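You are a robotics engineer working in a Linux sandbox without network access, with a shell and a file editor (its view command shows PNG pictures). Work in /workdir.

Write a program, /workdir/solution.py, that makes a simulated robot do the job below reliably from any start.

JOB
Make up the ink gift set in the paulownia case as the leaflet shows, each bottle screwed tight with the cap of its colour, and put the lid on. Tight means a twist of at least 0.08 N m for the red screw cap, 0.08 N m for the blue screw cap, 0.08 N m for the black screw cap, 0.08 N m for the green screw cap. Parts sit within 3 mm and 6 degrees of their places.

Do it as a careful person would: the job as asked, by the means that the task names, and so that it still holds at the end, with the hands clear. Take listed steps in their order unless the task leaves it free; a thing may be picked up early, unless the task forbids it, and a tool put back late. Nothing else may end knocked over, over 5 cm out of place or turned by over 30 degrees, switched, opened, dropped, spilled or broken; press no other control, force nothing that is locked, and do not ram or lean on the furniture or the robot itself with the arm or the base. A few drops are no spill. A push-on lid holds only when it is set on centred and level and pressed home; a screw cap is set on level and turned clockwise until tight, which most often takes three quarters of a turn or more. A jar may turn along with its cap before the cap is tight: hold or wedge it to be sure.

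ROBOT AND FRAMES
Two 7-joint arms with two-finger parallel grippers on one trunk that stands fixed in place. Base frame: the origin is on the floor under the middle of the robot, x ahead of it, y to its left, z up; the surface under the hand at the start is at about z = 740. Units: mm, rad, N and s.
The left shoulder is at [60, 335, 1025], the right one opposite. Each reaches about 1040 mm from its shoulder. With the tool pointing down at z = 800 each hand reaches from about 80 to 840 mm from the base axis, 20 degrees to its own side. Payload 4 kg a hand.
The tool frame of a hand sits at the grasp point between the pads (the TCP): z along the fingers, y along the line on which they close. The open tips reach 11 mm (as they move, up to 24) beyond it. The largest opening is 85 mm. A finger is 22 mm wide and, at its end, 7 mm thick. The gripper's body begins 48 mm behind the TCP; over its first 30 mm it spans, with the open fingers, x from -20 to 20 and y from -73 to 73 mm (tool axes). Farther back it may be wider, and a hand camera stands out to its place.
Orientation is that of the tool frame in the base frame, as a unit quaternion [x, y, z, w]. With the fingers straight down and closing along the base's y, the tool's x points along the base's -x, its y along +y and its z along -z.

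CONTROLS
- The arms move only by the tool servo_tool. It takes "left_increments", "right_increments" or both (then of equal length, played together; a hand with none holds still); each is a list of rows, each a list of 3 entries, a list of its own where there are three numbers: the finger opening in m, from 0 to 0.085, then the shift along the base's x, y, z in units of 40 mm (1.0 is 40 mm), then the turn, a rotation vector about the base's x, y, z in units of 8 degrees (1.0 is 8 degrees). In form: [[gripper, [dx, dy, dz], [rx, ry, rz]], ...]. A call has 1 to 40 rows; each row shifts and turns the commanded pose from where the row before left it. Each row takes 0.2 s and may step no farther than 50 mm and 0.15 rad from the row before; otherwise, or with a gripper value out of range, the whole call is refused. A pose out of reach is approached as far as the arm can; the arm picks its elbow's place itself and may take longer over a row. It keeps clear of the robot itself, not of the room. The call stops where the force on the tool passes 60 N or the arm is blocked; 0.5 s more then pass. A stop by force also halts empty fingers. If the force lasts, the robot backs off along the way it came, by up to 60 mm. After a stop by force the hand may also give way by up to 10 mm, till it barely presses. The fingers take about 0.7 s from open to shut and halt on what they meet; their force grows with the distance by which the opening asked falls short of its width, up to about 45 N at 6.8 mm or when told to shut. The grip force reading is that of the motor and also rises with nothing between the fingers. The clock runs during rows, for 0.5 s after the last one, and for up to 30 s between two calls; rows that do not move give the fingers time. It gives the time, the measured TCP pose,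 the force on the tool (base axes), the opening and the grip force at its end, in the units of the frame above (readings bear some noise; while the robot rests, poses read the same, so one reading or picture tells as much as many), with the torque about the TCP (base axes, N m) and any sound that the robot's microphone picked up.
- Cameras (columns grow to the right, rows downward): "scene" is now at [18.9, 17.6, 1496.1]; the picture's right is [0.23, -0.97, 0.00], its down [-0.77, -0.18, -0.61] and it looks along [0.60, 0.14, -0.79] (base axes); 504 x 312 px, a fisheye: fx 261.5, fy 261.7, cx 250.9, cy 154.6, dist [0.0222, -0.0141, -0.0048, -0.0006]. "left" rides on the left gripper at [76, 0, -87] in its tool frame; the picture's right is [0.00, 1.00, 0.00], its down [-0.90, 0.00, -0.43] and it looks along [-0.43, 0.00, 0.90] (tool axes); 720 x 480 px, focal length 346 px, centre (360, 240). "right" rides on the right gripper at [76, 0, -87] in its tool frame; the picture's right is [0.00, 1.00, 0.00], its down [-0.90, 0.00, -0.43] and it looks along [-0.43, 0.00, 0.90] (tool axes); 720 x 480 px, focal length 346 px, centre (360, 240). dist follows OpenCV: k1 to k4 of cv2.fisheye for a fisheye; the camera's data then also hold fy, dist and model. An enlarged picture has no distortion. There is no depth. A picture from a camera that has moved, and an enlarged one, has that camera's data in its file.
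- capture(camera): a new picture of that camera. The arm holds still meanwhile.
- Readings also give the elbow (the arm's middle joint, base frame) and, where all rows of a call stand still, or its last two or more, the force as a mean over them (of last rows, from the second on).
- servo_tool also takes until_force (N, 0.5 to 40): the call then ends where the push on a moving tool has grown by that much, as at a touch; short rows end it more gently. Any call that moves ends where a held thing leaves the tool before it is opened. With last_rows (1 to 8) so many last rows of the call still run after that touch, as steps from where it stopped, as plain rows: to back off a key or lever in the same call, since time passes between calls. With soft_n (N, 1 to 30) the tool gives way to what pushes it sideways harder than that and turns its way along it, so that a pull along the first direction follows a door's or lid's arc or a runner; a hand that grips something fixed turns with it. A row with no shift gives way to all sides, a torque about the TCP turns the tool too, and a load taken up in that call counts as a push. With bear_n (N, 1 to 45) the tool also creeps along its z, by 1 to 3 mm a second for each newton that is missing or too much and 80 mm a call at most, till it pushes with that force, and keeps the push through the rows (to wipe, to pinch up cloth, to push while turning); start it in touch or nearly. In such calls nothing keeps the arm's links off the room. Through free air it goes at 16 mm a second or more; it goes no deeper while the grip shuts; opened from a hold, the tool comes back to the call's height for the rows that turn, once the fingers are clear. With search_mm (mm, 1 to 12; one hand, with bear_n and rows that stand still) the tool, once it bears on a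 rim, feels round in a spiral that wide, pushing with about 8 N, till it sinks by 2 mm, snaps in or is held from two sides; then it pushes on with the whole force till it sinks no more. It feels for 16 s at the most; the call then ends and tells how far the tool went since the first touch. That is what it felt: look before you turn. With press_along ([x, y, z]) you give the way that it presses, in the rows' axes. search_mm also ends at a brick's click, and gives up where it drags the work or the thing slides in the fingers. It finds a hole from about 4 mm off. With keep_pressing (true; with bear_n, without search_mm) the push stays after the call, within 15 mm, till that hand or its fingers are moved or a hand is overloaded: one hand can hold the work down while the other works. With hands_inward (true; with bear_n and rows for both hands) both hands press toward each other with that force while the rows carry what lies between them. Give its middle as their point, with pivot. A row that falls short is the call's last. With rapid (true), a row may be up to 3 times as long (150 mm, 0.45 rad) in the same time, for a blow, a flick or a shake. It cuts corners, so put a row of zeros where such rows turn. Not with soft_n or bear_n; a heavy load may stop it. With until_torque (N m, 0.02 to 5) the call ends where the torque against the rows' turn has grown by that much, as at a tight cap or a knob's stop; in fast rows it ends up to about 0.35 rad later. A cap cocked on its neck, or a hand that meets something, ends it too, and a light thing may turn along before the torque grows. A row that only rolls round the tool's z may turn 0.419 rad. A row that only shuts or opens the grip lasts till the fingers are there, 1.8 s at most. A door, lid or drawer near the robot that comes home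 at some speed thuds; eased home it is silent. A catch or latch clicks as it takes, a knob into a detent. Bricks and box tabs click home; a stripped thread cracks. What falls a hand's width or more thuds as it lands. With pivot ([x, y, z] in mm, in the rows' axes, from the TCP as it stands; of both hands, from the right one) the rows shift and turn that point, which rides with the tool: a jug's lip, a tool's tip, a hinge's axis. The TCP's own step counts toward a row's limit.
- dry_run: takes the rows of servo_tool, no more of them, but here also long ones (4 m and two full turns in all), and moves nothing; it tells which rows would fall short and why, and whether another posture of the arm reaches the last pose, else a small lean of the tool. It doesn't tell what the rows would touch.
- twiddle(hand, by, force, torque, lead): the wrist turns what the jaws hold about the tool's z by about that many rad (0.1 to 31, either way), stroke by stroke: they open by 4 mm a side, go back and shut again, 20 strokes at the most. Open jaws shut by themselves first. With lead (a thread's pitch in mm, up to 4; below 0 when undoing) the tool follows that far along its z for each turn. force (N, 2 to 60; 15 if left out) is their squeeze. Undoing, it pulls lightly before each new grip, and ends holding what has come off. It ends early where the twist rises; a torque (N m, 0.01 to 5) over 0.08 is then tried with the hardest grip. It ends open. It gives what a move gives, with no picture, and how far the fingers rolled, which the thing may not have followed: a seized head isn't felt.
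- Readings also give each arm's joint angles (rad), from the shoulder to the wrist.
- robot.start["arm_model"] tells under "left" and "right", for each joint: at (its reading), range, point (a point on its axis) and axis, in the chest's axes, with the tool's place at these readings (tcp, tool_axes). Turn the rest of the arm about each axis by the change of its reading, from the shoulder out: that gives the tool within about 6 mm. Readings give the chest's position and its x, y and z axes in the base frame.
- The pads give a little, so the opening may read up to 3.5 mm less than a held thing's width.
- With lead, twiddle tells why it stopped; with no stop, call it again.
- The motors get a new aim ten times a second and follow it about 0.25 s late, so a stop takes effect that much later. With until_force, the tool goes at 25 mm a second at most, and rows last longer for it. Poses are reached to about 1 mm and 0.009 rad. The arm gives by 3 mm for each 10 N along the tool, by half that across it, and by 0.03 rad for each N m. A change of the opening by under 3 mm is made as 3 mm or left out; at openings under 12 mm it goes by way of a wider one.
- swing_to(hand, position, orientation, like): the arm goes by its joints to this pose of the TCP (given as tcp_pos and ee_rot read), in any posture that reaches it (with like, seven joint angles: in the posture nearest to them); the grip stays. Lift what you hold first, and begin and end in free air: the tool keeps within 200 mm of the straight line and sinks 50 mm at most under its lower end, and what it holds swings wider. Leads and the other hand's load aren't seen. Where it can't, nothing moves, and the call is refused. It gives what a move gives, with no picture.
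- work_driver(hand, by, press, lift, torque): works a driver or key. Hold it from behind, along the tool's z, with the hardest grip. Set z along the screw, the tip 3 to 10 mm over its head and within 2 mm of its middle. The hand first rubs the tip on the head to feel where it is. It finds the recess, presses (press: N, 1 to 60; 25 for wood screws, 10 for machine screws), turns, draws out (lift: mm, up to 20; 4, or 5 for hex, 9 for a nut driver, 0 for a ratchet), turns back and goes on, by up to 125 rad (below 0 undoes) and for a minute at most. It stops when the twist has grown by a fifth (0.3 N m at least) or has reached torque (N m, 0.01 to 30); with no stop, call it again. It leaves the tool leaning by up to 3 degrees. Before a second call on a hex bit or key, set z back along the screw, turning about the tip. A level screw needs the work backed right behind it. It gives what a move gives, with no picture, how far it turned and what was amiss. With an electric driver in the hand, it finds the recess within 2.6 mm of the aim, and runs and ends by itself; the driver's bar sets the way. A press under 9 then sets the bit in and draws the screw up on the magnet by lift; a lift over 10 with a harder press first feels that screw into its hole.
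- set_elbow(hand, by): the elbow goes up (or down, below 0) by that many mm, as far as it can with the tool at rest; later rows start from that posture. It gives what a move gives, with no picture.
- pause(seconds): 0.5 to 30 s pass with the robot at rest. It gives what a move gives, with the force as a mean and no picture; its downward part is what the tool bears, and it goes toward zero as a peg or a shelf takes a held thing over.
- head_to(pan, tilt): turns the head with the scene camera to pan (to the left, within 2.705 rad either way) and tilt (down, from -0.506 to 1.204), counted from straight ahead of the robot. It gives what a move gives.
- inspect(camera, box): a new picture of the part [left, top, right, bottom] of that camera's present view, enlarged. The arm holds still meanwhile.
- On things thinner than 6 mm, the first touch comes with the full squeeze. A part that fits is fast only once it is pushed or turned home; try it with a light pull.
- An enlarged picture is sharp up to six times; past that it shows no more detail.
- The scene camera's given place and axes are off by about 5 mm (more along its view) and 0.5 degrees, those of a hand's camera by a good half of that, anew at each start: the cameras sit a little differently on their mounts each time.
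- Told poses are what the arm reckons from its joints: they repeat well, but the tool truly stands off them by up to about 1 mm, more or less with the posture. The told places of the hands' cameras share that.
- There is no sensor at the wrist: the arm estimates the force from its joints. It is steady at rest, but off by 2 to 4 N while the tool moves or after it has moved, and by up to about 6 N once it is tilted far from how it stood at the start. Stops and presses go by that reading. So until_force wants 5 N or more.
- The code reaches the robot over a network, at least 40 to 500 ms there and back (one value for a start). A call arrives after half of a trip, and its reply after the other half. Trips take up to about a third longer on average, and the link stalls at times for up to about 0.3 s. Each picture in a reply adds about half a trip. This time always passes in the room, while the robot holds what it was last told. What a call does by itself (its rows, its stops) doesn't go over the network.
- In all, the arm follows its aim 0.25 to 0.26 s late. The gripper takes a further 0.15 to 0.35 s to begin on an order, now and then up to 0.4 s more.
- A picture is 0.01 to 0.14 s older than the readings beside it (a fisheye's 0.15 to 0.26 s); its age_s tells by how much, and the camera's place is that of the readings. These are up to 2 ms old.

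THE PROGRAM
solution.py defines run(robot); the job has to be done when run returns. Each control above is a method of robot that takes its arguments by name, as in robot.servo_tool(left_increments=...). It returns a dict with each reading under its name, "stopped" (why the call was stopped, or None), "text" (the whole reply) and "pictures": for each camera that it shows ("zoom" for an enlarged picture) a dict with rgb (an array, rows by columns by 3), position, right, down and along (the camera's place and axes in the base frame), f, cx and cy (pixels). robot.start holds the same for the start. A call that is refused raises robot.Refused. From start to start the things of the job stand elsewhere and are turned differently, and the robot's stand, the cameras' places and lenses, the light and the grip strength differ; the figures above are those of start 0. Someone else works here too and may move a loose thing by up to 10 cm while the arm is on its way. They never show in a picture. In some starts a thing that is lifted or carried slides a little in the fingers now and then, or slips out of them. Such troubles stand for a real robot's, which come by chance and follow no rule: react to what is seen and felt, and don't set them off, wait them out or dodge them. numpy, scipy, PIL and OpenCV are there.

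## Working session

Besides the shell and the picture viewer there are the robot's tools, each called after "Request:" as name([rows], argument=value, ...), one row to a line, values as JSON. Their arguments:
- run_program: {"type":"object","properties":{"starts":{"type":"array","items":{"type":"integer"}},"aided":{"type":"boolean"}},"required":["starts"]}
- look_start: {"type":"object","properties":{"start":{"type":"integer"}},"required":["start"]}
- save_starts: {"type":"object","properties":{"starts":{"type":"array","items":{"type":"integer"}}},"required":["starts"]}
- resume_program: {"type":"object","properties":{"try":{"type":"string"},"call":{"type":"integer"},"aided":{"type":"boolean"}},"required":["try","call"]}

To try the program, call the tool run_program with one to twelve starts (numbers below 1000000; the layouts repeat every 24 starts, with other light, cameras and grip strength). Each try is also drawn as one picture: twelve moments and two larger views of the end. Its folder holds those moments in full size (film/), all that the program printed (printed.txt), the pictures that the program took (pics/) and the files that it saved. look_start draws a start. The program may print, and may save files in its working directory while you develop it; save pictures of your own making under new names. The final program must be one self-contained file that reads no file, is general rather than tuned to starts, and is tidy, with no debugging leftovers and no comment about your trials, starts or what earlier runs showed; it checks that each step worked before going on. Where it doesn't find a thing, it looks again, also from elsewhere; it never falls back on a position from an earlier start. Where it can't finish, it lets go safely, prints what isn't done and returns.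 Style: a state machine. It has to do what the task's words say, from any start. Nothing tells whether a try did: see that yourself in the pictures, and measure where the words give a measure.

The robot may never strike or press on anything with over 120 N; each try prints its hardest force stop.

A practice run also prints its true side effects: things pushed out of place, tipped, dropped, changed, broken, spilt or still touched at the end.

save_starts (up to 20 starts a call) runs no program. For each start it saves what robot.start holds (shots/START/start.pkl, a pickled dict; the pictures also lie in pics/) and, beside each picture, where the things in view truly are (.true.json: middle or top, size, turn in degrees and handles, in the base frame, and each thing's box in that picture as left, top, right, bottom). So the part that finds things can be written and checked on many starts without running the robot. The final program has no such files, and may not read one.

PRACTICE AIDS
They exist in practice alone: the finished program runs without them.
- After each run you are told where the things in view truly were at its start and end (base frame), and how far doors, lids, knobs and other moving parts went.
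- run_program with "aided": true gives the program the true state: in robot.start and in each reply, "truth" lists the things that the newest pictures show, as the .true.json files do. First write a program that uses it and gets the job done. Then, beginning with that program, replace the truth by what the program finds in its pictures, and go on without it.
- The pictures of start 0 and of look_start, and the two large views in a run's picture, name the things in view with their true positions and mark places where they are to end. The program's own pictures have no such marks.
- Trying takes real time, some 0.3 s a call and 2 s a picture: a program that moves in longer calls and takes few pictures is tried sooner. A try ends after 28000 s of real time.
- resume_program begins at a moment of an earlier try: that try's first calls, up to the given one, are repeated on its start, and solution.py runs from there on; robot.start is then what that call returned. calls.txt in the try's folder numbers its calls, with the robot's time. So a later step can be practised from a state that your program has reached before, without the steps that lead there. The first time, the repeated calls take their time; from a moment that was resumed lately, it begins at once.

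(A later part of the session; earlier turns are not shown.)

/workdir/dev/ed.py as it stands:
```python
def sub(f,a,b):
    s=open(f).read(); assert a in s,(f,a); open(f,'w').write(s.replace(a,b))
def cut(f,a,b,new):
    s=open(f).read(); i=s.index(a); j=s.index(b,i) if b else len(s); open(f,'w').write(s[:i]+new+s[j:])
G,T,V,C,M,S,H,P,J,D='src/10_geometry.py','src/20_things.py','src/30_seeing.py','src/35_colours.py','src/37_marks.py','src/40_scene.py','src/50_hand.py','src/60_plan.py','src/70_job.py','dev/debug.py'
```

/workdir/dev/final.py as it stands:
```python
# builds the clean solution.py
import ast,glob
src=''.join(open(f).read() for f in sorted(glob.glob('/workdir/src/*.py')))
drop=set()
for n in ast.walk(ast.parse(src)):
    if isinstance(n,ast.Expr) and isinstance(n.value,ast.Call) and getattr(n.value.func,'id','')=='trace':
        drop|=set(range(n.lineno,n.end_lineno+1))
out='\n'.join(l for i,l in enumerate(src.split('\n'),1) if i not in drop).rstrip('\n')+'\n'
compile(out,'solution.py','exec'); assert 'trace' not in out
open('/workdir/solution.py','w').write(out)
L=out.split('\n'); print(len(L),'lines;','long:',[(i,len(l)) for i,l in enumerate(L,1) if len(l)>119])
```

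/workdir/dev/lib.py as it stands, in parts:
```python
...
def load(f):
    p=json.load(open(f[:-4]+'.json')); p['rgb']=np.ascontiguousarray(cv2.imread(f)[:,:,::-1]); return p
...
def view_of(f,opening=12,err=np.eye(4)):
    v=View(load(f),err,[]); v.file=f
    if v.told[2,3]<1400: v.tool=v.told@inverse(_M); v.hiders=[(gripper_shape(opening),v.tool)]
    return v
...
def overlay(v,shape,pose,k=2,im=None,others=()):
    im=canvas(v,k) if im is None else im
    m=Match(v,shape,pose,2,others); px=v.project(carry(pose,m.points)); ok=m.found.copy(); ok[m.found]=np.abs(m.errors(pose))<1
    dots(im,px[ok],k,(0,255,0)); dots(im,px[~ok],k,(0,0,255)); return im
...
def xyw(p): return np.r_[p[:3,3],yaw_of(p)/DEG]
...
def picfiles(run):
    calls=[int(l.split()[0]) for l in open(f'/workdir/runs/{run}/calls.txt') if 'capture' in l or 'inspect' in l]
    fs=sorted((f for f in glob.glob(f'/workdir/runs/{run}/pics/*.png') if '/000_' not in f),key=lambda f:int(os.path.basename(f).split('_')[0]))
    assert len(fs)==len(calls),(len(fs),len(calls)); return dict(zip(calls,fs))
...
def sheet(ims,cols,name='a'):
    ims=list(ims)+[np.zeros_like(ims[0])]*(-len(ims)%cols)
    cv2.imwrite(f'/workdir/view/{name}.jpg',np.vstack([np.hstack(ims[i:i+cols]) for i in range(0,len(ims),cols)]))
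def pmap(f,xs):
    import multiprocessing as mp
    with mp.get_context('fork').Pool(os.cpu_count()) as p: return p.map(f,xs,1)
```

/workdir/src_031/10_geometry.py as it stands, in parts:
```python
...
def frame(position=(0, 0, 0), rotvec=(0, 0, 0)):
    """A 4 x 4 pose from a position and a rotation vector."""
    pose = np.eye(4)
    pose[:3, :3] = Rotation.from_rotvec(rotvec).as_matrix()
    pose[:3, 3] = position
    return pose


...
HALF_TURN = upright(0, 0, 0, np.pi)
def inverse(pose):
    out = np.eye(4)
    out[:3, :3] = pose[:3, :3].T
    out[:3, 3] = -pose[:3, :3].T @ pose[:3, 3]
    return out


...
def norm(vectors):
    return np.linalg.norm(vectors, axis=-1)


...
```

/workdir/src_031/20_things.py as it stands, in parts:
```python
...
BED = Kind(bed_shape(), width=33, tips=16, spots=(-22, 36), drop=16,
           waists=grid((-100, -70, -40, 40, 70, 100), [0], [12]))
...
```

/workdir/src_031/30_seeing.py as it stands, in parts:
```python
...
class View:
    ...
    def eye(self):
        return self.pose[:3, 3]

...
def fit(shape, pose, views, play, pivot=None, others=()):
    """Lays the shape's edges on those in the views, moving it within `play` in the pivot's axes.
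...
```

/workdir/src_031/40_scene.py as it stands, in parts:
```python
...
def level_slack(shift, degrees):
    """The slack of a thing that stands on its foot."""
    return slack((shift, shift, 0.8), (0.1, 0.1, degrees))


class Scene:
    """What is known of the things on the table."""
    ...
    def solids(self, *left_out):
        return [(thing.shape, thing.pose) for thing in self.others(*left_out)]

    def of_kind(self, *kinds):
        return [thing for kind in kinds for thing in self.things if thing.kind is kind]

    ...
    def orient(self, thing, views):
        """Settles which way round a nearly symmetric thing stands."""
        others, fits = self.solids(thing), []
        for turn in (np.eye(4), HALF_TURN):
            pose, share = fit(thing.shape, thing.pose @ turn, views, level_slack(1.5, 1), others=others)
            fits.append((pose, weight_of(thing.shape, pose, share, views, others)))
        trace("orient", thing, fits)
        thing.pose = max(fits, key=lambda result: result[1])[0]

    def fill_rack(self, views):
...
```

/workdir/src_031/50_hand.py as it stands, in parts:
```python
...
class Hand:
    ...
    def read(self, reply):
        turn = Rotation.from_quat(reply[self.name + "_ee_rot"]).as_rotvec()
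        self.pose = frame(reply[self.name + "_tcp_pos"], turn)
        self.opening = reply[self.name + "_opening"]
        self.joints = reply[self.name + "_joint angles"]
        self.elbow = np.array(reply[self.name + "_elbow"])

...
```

```bash
cd /workdir; cat dev/debug.py; ls runs/*/fits.pkl | wc -l; ls runs/*/fits.pkl | sed 's/runs\///;s/_start.*//' | sort | uniq -c | tr '\n' ' '; nproc; df -h /workdir | tail -1
```

```text
# ======== development only
import pickle as _pk, traceback as _tb
np.set_printoptions(precision=2, suppress=True, linewidth=200)
_log = open('log.txt', 'w', buffering=1)
_S = dict(n=0, calls=0, clock=0, truth=None)
def _six(p): return np.r_[p[:3, 3], rotvec_of(p) / DEG]
def _fmt(x):
    if isinstance(x, np.ndarray):
        if x.shape == (4, 4): x = _six(x)
        return '[' + ' '.join('%.2f' % v if abs(v) < 10 else '%.1f' % v for v in x) + ']'
    return '%.2f' % x if isinstance(x, float) else str(x)
def _say(*a): print(*map(_fmt, a), file=_log)
def _draw(tag, v, shape, pose, others):
    im = (255 * (np.clip(v.image[:, :, ::-1], 0, 255) / 255.) ** 0.75).astype(np.uint8).copy()
    m = Match(v, shape, pose, 2, others); px = v.project(carry(pose, m.points)); ok = m.found.copy(); ok[m.found] = np.abs(m.errors(pose)) < 1
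    for u, o in zip(px, ok): cv2.circle(im, tuple(int(round(x * 16)) for x in u), 12, (0, 255, 0) if o else (0, 0, 255), -1, cv2.LINE_AA, 4)
    _S['n'] += 1; name = 'd%03d_%s.jpg' % (_S['n'], tag.replace(' ', '')); cv2.imwrite(name, im); return name[:4]
def _truth(pose, shape):
    if not _S['truth']: return ''
    h = shape.hull(); c = carry(pose, (h.min(0) + h.max(0)) / 2)
    t = min(_S['truth'], key=lambda t: norm(np.array(t['centre']) - c))
    return 'T:' + _fmt(c - t['centre']) + ' yaw %.1f tilt %s' % (wrap(yaw_of(pose) - t['yaw'] * DEG) / DEG, t.get('tilt'))
_dumpf = open('fits.pkl', 'wb')
_View0 = View.__init__
def _View1(s, *a): _View0(s, *a); s.call = _S['calls']
View.__init__ = _View1
def _plain(o): return [(sh.boxes, sh.cylinders, p) for sh, p in o]
def _dump(tag, name, vs, guess, pose, others, pivot=None):
    _pk.dump(dict(tag=tag, name=name, views=[(v.call, v.pose, _plain(v.hiders)) for v in vs], guess=guess, pose=pose, others=_plain(others), pivot=pivot, truth=_S['truth']), _dumpf); _dumpf.flush()
def trace(tag, *a):
    if tag == 'refine': _dump(tag, a[0].name, [a[1]], a[2], a[3], a[5])
    if tag == 'anchor': _dump(tag, 'case', [a[0]], a[1].pose, a[2], a[4], a[5])
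    if tag in ('inhand', 'seated'): _dump(tag, a[1].name, a[0], a[2], a[3], a[5], *a[6:])
    if tag == 'state':
        job, st = a; _S['job'] = job; _say('==', st.name, job.part.name if job.part else '', 'call', _S['calls'], 't', int(_S['clock']))
        _pk.dump(dict(things=[(t.pose, t.packed) for t in job.scene.things], hands=[(h.camera_error, h.aim, h.grip) for h in job.hands], flags=[(h.loaded, h.parked) for h in job.hands], widths=[h.width for h in job.hands], visits={k.name: v for k, v in job.visits.items()}, holder=job.holder and job.holder.name, tight=job.tight, head=job.head.camera_error,
                      hand=job.hand and job.hand.name, part=job.part and job.part.name, state=st.name, extra={k: v for k, v in vars(job).items() if isinstance(v, np.ndarray)}, moved=_S.get('moved')), open('state%03d.pkl' % _S['calls'], 'wb'))
        if 'HOOK' in globals(): HOOK(job, st)
    elif tag == 'note': _say('  ', *a)
    elif tag == 'text': _say('  ', ' / '.join(l for l in a[0]['text'].split('\n') if not l.startswith(('left_', 'right_', 'chest', 'head', 'clock', 'left joints', 'right joints'))).replace('the force on the tool changed by as much as was asked; the commanded pose now lies on the row', 'FORCE'))
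    elif tag == 'play':
        hand, n, opt, r = a
        if r['stopped'] or 'stopped' in r['text'] or 'short' in r['text'] or 'sound' in r['text'] or 'heard' in r['text']: trace('text', r)
    elif tag == 'locate': _say('   locate', a[0].name, *['%.2f/%.2f %s' % (f[1], f[2], _fmt(f[3][:2, 3])) for f in a[1][:2]], _truth(a[1][0][3], a[0].shape) if a[1] else '')
    elif tag == 'refine':
        th, v, g, p, s, o = a; _say('   refine', inverse(g) @ p, float(s), _truth(p, th.shape), _draw('refine', v, th.shape, p, o))
    elif tag == 'examine_extra':
        job, vs = a; hv = job.head.look(job.part.position, 400); trace('truth')
        _pk.dump(dict(tag='examine', name=job.part.name, views=[(v.call, v.pose, _plain(v.hiders)) for v in [*vs, hv]], guess=job.part.pose, pose=job.part.pose, others=_plain(job.scene.solids(job.part)), things=[(t.pose, t.packed) for t in job.scene.things], pivot=None, truth=_S['truth']), _dumpf); _dumpf.flush()
    elif tag == 'examine':
        th, vs, p, s, w, o, m = a
        if s > 0.5: _say('   examine', float(m), float(s), int(w), p[:3, 3], 'tilt %.0f' % (tilt_of(p) / DEG), _truth(p, th.shape), _draw('examine', vs[-1], th.shape, p, o))
    elif tag == 'orient': _say('   orient', *[float(f[1]) for f in a[1]])
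    elif tag == 'anchor':
        v, case, p, s, o, tool = a; piv = upright(*tool[:2, 3], TABLE + 30); _say('   anchor', inverse(piv) @ p @ inverse(case.pose) @ piv, float(s), _draw('anchor', v, case.shape, p, o))
    elif tag in ('inhand', 'seated'):
        vs, part, g, p, s, o = a[:6]; pads = a[6] if tag == 'inhand' else g
        _say('   ' + tag, inverse(pads) @ p @ inverse(g) @ pads, float(s), _truth(p, part.shape), [_draw(tag, v, part.shape, p, o) for v in vs][0])
    elif tag == 'turn':
        free, sunk, h, signs = a
        if signs or sunk > 0.9: _say('   turn', free, float(sunk), float(h.room_clockwise()), h.pose[:3, 3], h.force[2], h.torque[2], signs, 'other', _S['reply'][('left' if h.side < 0 else 'right') + '_ft_force'])
    elif tag == 'swing':
        h, r = a; j = np.array(r[h.name + '_joint angles'])
        if abs(h.joints[2]) > 0.95 or abs(j[2]) > 0.3: _say('   swing', h.name, np.array(h.joints), j)
        if r['stopped'] or 'stopped' in r['text'] or 'short' in r['text']: trace('text', r)
    elif tag == 'where':
        j = _S['job']; _say('  ', a[0], j.height(), inverse(j.target) @ j.hand.pose @ j.hold, j.hand.force, j.hand.torque)
    elif tag == 'truth':
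        job = _S['job']; key = job.part.name.rstrip(' 1234').split()
        for t in _S['truth'] or []:
            if all(k in t['name'] for k in key): _say('   TRUTH', t['name'], t['centre'], t['yaw'], t.get('tilt'))
_read0 = Hand.read
def _read1(h, r): _read0(h, r); h.force = np.array(r[h.name + "_ft_force"]); h.torque = np.array(r[h.name + "_wrist_torque"])
Hand.read = _read1
class _Spy:
    def __init__(s, r): s.r = r
    def __getattr__(s, k):
        f = getattr(s.r, k)
        if k in ('start', 'Refused'): return f
        def g(**kw):
            try: r = f(**kw)
            except s.r.Refused as e: _say('   REFUSED', k, str(e)[:200]); raise
            _S['calls'] += 1; _S['clock'] = r.get('clock', _S['clock'])
            if 'left_tcp_pos' in r:
                _S['moved'] = _S['calls']; _S['reply'] = r; wide = max(r['left_elbow'][1], -r['right_elbow'][1])
                if wide > max(_S.get('wide', 0), 520): _S['wide'] = wide; _say('   WIDE', r['left_elbow'], r['right_elbow'])
            if r.get('truth'): _S['truth'] = r['truth'] if isinstance(r['truth'], list) else r['truth'].get('things')
            return r
        return g
_run = run
def run(robot):
    try: _run(_Spy(robot))
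    except Exception: _say(_tb.format_exc())
116
      3 012       1 013       1 014       1 015       6 016       6 017       1 018      12 019       1 020       3 021      12 022      12 023      12 024      12 026      10 027       8 028       8 029       6 030       1 032 2
/dev/vda        252G   15G   67G  19% /
```

```bash
cd /workdir; export OMP_NUM_THREADS=1 OPENBLAS_NUM_THREADS=1; python3 - <<'E'
exec(open('dev/ed.py').read())
sub(S,'''        """Settles which way round a nearly symmetric thing stands."""
        others, fits = self.solids(thing), []
        for turn in (np.eye(4), HALF_TURN):
            pose, share = fit(thing.shape, thing.pose @ turn, views, level_slack(1.5, 1), others=others)
''','''        """Settles which way round a nearly symmetric thing stands.

        Taken the wrong way round, it may also have been fitted too far along its length.
        """
        others, play, fits = self.solids(thing), level_slack(1.5, 1) * (11, 1, 1, 1, 1, 1), []
        for turn in (np.eye(4), HALF_TURN):
            pose, share = fit(thing.shape, thing.pose @ turn, views, play, others=others)
''')
E
cat > dev/t_bed3.py <<'E'
# orientation of bed and case on the stored pictures, from deliberately wrong poses
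exec(open('/workdir/dev/lib.py').read())
def one(run):
    sts=sorted(glob.glob(f'runs/{run}/state*.pkl'),key=lambda f:int(f.split('state')[-1][:-4]))
    S=[(int(f.split('state')[-1][:-4]),pickle.load(open(f,'rb'))) for f in sts]
    out=[]
    try: pics=picfiles(run)
    except AssertionError: return out
    for (c0,a),(c1,b) in zip(S,S[1:]):
        isbed=a['state']=='FIND' and a['part']=='pen bed' and b['state']=='GRASP'
        iscase=a['state']=='SURVEY' and b['state']=='CALIBRATE'
        if not (isbed or iscase) or c1 not in pics: continue
        s=Scene()
        for t,(p,k) in zip(s.things,b['things']): t.pose,t.packed=p,k
        th=s.of_kind(BED)[0] if isbed else s.case
        v=view_of(pics[c1],85,b['hands'][b['hand']=='right'][0] if isbed else np.eye(4))
        good=th.pose.copy(); res=[]; W=[]
        globals()['trace']=lambda tag,*x: W.append(abs(x[1][0][1]-x[1][1][1])) if tag=='orient' else None
        for p in ((good,good@HALF_TURN,good@frame((14,0,0))@HALF_TURN) if isbed else (good,good@HALF_TURN)):
            th.pose=p; s.orient(th,[v]); d=xyw(inverse(good)@th.pose); res.append((norm(d[:2]),abs(d[3])))
        out.append((run,th.name,np.max(res,0),min(W)))
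    return out
runs=[f.split('/')[1] for f in sorted(glob.glob('runs/*/fits.pkl')) if f[5:8]>='019']
R=[x for r in pmap(one,runs) for x in r]
for name in ('pen bed','case'):
    X=[x for x in R if x[1]==name]; print(name,len(X),'max off',np.max([x[2] for x in X],0),'margins',np.percentile([x[3] for x in X],[0,5,50,100]))
    for x in X:
        if x[2][0]>1 or x[2][1]>1 or x[3]<15: print('  ',x)
E
time python3 dev/t_bed3.py
```

```text
pen bed 104 max off [ 13.78 179.99] margins [ 5.44 45.76 64.85 75.31]
   ('019_start22', 'pen bed', array([2.67, 0.03]), np.float64(5.435245092064427))
   ('022_start25', 'pen bed', array([ 13.78, 179.99]), np.float64(24.52130090313848))
   ('024_start41', 'pen bed', array([ 11.23, 179.99]), np.float64(65.67229354770858))
case 96 max off [2.37 0.08] margins [ 72.56  86.67 118.51 138.22]
   ('028_start26', 'case', array([2.37, 0.05]), np.float64(99.7382918545485))
real	0m41.187s
user	1m16.016s
sys	0m1.972s
```

```bash
cd /workdir; export OMP_NUM_THREADS=1 OPENBLAS_NUM_THREADS=1; for r in 019_start22 022_start25 024_start41; do echo == $r; grep -A14 "== FIND pen bed" runs/$r/log.txt | cut -c1-170 | head -24; done
sed -i 's/^runs=.*/runs=sys.argv[1:] or [f.split("\/")[1] for f in sorted(glob.glob("runs\/*\/fits.pkl")) if f[5:8]>="019"]/' dev/t_bed3.py
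python3 - <<'E'
exec(open('dev/ed.py').read())
sub('dev/t_bed3.py',"res.append((norm(d[:2]),abs(d[3])))","res.append((norm(d[:2]),abs(d[3])))\n            if sys.argv[1:] and isbed: print(run,d,W[-1]); IM.append(overlay(v,th.shape,th.pose,1,others=s.solids(th))[100:380,120:600])")
sub('dev/t_bed3.py',"R=[x for r in pmap(one,runs) for x in r]","IM=[]\nR=[x for r in (map if sys.argv[1:] else pmap)(one,runs) for x in r]\nif IM: sheet(IM,3)")
E
python3 dev/t_bed3.py 019_start22 022_start25 024_start41
```

```text
== 019_start22
== FIND pen bed call 253 t 424
   elbow left [168.9 217.0 1416.0] -16.61 [0.48 -0.12 0.10 -0.00 0.23 0.07]
   elbow left [168.9 217.0 1416.0] -16.54 [0.62 -0.18 0.30 0.03 0.07 -0.09]
   locate pen bed 0.79/0.74 [550.8 -279.5] 0.64/0.52 [548.9 -307.4] T:[-1.18 0.51 -0.56] yaw -179.6 tilt 0
   orient 46.93 81.12
== GRASP pen bed call 258 t 434
   grasp right [548.6 -315.3 778.0] 86.33 [0.01 0.01 -0.00] True
   elbow right [304.1 -201.0 1343.0] -26.83 [-0.16 -0.58 0.40 0.10 -0.14 -0.06]
   elbow right [301.2 -247.1 1358.9] -16.16 [0.04 -0.22 0.20 0.12 -0.02 -0.06]
   elbow right [330.0 -191.0 1316.0] -30.04 [-0.25 0.82 0.30 -0.01 -0.01 0.06]
   elbow right [327.1 -245.9 1339.1] -17.15 [-0.06 0.61 0.30 -0.01 -0.01 0.06]
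   refine [-0.08 -0.32 0.26 0.00 -0.01 -0.03] 0.91 T:[-1.40 0.70 -0.56] yaw 0.3 tilt 0 d099
   closed 33.20 [0.60 0.20 -3.20] [-0.28 0.05 -0.05 0.01 0.01 -0.03]
== PRESENT pen bed call 268 t 455
   stopped in row 7 (right hand): the held thing left the tool; the commanded pose is now the measured one
--
== FIND pen bed call 274 t 461
   elbow right [287.9 -419.9 1367.1] 25.67 [-0.13 -0.39 -0.10 -0.11 0.00 0.09]
   elbow right [269.9 -344.1 1388.9] 7.56 [0.07 -0.41 -0.10 -0.11 0.00 0.09]
   locate pen bed 0.59/0.49 [589.6 -193.9] 0.55/0.27 [570.3 -225.8] T:[6.64 -4.90 -22.8] yaw 176.3 tilt 12
   orient -1.75 -9.17
== GRASP pen bed call 279 t 473
   grasp right [583.1 -215.0 779.1] 73.44 [-0.00 0.00 -0.00] True
   elbow right [305.0 -177.1 1331.0] -25.63 [-0.27 0.12 0.40 -0.05 -0.10 -0.43]
== 022_start25
== FIND pen bed call 756 t 1598
   locate pen bed 0.78/0.73 [580.9 -363.9] 0.64/0.56 [581.8 -391.7] T:[-0.15 0.09 -0.63] yaw -179.6 tilt 0
   orient 93.26 151.92
== GRASP pen bed call 767 t 1624
   grasp right [580.0 -341.9 777.8] 92.38 [0.02 0.00 -0.00] True
   refine [0.63 0.09 0.36 -0.00 -0.00 -0.02] 0.96 T:[0.08 -0.52 -0.61] yaw 0.4 tilt 0 d143
   closed 33.20 [1.30 -1.20 1.50] [0.23 0.34 0.01 0.10 -0.08 0.07]
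== PRESENT pen bed call 774 t 1639
   stops so far: 2
   SLIP [527.4 -182.5 812.6 -0.19 -0.31 -80.9]
== EXAMINE pen bed call 775 t 1642
   TRUTH flocked pen bed [517.0, -228.0, 752.0] -82.00 0
   examine 0.77 297 [516.8 -227.6 738.8] tilt 1 T:[-0.05 0.39 -1.22] yaw -179.5 tilt 0 d144
   examine 0.75 137 [517.1 -227.7 762.9] tilt 179 T:[-0.05 0.34 -1.08] yaw 166.2 tilt 0 d145
   examine 0.65 118 [527.6 -225.7 752.0] tilt 104 T:[-0.88 0.61 -2.85] yaw -179.7 tilt 0 d146
--
== FIND pen bed call 949 t 1926
   locate pen bed 0.55/0.78 [469.8 -8.28] 0.63/0.63 [459.2 19.8] T:[6.78 -12.3 -5.12] yaw 178.7 tilt 4
   orient 100.51 54.11
== GRASP pen bed call 952 t 1931
   grasp left [457.1 25.4 778.6] 110.72 [-0.00 -0.01 -0.00] True
   refine [-1.76 1.29 0.26 0.00 0.00 0.88] 0.62 T:[6.26 -14.4 -4.96] yaw 179.6 tilt 4 d292
   closed 34.00 [-0.70 -0.30 -0.90] [0.01 -0.23 0.06 -0.04 0.16 0.00]
== PRESENT pen bed call 962 t 1953
== 024_start41
== FIND pen bed call 342 t 722
   locate pen bed 0.79/0.70 [593.3 -338.2] 0.63/0.49 [592.8 -366.0] T:[-0.69 -0.19 -0.76] yaw -179.5 tilt 0
   orient 87.27 133.71
== GRASP pen bed call 347 t 749
   grasp right [593.6 -316.2 777.6] -90.51 [-0.01 -0.00 -0.00] True
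   refine [-0.22 0.26 0.32 0.00 0.00 0.00] 0.89 T:[-0.28 0.05 -0.84] yaw 0.5 tilt 0 d099
   closed 33.10 [0.00 -1.50 0.90] [0.15 -0.59 0.34 -0.01 0.16 0.02]
== PRESENT pen bed call 354 t 763
   
   SLIP [592.1 -56.6 812.1 -0.26 -0.13 -90.2]
== EXAMINE pen bed call 355 t 767
   TRUTH flocked pen bed [651.0, -124.0, 757.0] -112.00 90
   examine 6.34 0.83 238 [640.5 -119.5 753.9] tilt 87 T:[0.57 -0.00 -2.39] yaw -0.2 tilt 90 d100
   examine 6.33 0.77 159 [640.1 -119.4 754.4] tilt 88 T:[0.21 0.12 -2.14] yaw -0.2 tilt 90 d101
   examine 5.68 0.74 177 [640.5 -119.6 753.8] tilt 87 T:[0.59 -0.07 -2.51] yaw 179.8 tilt 90 d102
--
== FIND pen bed call 408 t 892
   locate pen bed 0.65/0.55 [320.3 2.57] 0.54/0.36 [360.7 7.62] T:[10.3 2.57 -0.06] yaw 0.2 tilt 0
   orient 21.01 39.78
== GRASP pen bed call 412 t 901
   grasp right [285.2 -1.88 778.7] -172.80 [-0.01 0.00 0.00] True
   refine [-2.89 0.23 0.12 0.00 -0.00 -0.13] 0.85 T:[13.8 2.77 0.04] yaw -179.9 tilt 0 d108
   closed 33.10 [-0.50 0.40 0.00] [0.02 -0.34 -0.24 -0.11 -0.12 -0.08]
== PRESENT pen bed call 425 t 929
019_start22 [-0.    0.05 -0.12 -0.  ] 67.90913688524503
019_start22 [-0.    0.05 -0.12 -0.  ] 67.90913688563498
019_start22 [-0.01  0.05 -0.13 -0.01] 68.81765541136723
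019_start22 [-2.67  0.01  0.13  0.03] 5.4352450923198266
019_start22 [-2.67  0.01  0.13  0.03] 5.435245092064427
019_start22 [-2.48 -0.01  0.07  0.02] 8.163878136907494
022_start25 [ 0.    0.06 -0.15 -0.  ] 56.693909559007395
022_start25 [ 0.    0.06 -0.15 -0.  ] 56.69390955938336
022_start25 [ 0.01  0.06 -0.15 -0.  ] 56.758105521906714
022_start25 [  13.76   -0.06   -0.09 -179.99] 25.37984861484597
022_start25 [  13.76   -0.06   -0.09 -179.99] 25.37984861493274
022_start25 [  13.78   -0.07   -0.1  -179.99] 24.52130090313848
022_start25 [-0.03  0.07  0.17 -0.01] 47.126597644301626
022_start25 [-0.03  0.07  0.17 -0.01] 47.126597644148774
022_start25 [-0.02  0.07  0.17 -0.01] 46.98819241320365
022_start25 [ 0.03 -0.06  0.15 -0.  ] 53.24358082886177
022_start25 [ 0.03 -0.06  0.15 -0.  ] 53.2435808288986
022_start25 [ 0.02 -0.05  0.13 -0.01] 52.893514479803514
024_start41 [ 0.02  0.09 -0.22 -0.  ] 46.74245743941232
024_start41 [ 0.02  0.09 -0.22 -0.  ] 46.742457439252334
024_start41 [ 0.03  0.09 -0.21 -0.  ] 46.74981400625937
024_start41 [ 11.22   0.19  -0.45 179.99] 65.67229354770858
024_start41 [ 11.22   0.19  -0.45 179.99] 65.67229354774928
024_start41 [ 11.23   0.19  -0.46 179.99] 68.02845295865714
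024_start41 [-0.01 -0.08 -0.19 -0.  ] 68.78248294815334
024_start41 [-0.01 -0.08 -0.19 -0.  ] 68.78248294861562
024_start41 [-0.01 -0.07 -0.18 -0.  ] 68.52139951820935
pen bed 9 max off [ 13.78 179.99] margins [ 5.44 13.07 52.89 68.52]
   ('019_start22', 'pen bed', array([2.67, 0.03]), np.float64(5.435245092064427))
   ('022_start25', 'pen bed', array([ 13.78, 179.99]), np.float64(24.52130090313848))
   ('024_start41', 'pen bed', array([ 11.23, 179.99]), np.float64(65.67229354770858))
case 3 max off [0.27 0.01] margins [109.45 110.38 118.82 126.81]
```

View /workdir/view/a.jpg

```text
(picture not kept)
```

```bash
cd /workdir; python3 dev/final.py; cp solution.py final_033.py; rm -rf src_033; cp -r src src_033; diff final_031.py solution.py; python3 -m pyflakes solution.py 2>&1 | head
```

```text
2198 lines; long: []
1089,1090c1089,1093
<         """Settles which way round a nearly symmetric thing stands."""
<         others, fits = self.solids(thing), []
---
>         """Settles which way round a nearly symmetric thing stands.
> 
>         Taken the wrong way round, it may also have been fitted too far along its length.
>         """
>         others, play, fits = self.solids(thing), level_slack(1.5, 1) * (11, 1, 1, 1, 1, 1), []
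1092c1095
<             pose, share = fit(thing.shape, thing.pose @ turn, views, level_slack(1.5, 1), others=others)
---
>             pose, share = fit(thing.shape, thing.pose @ turn, views, play, others=others)
python3.13: No module named pyflakes
```

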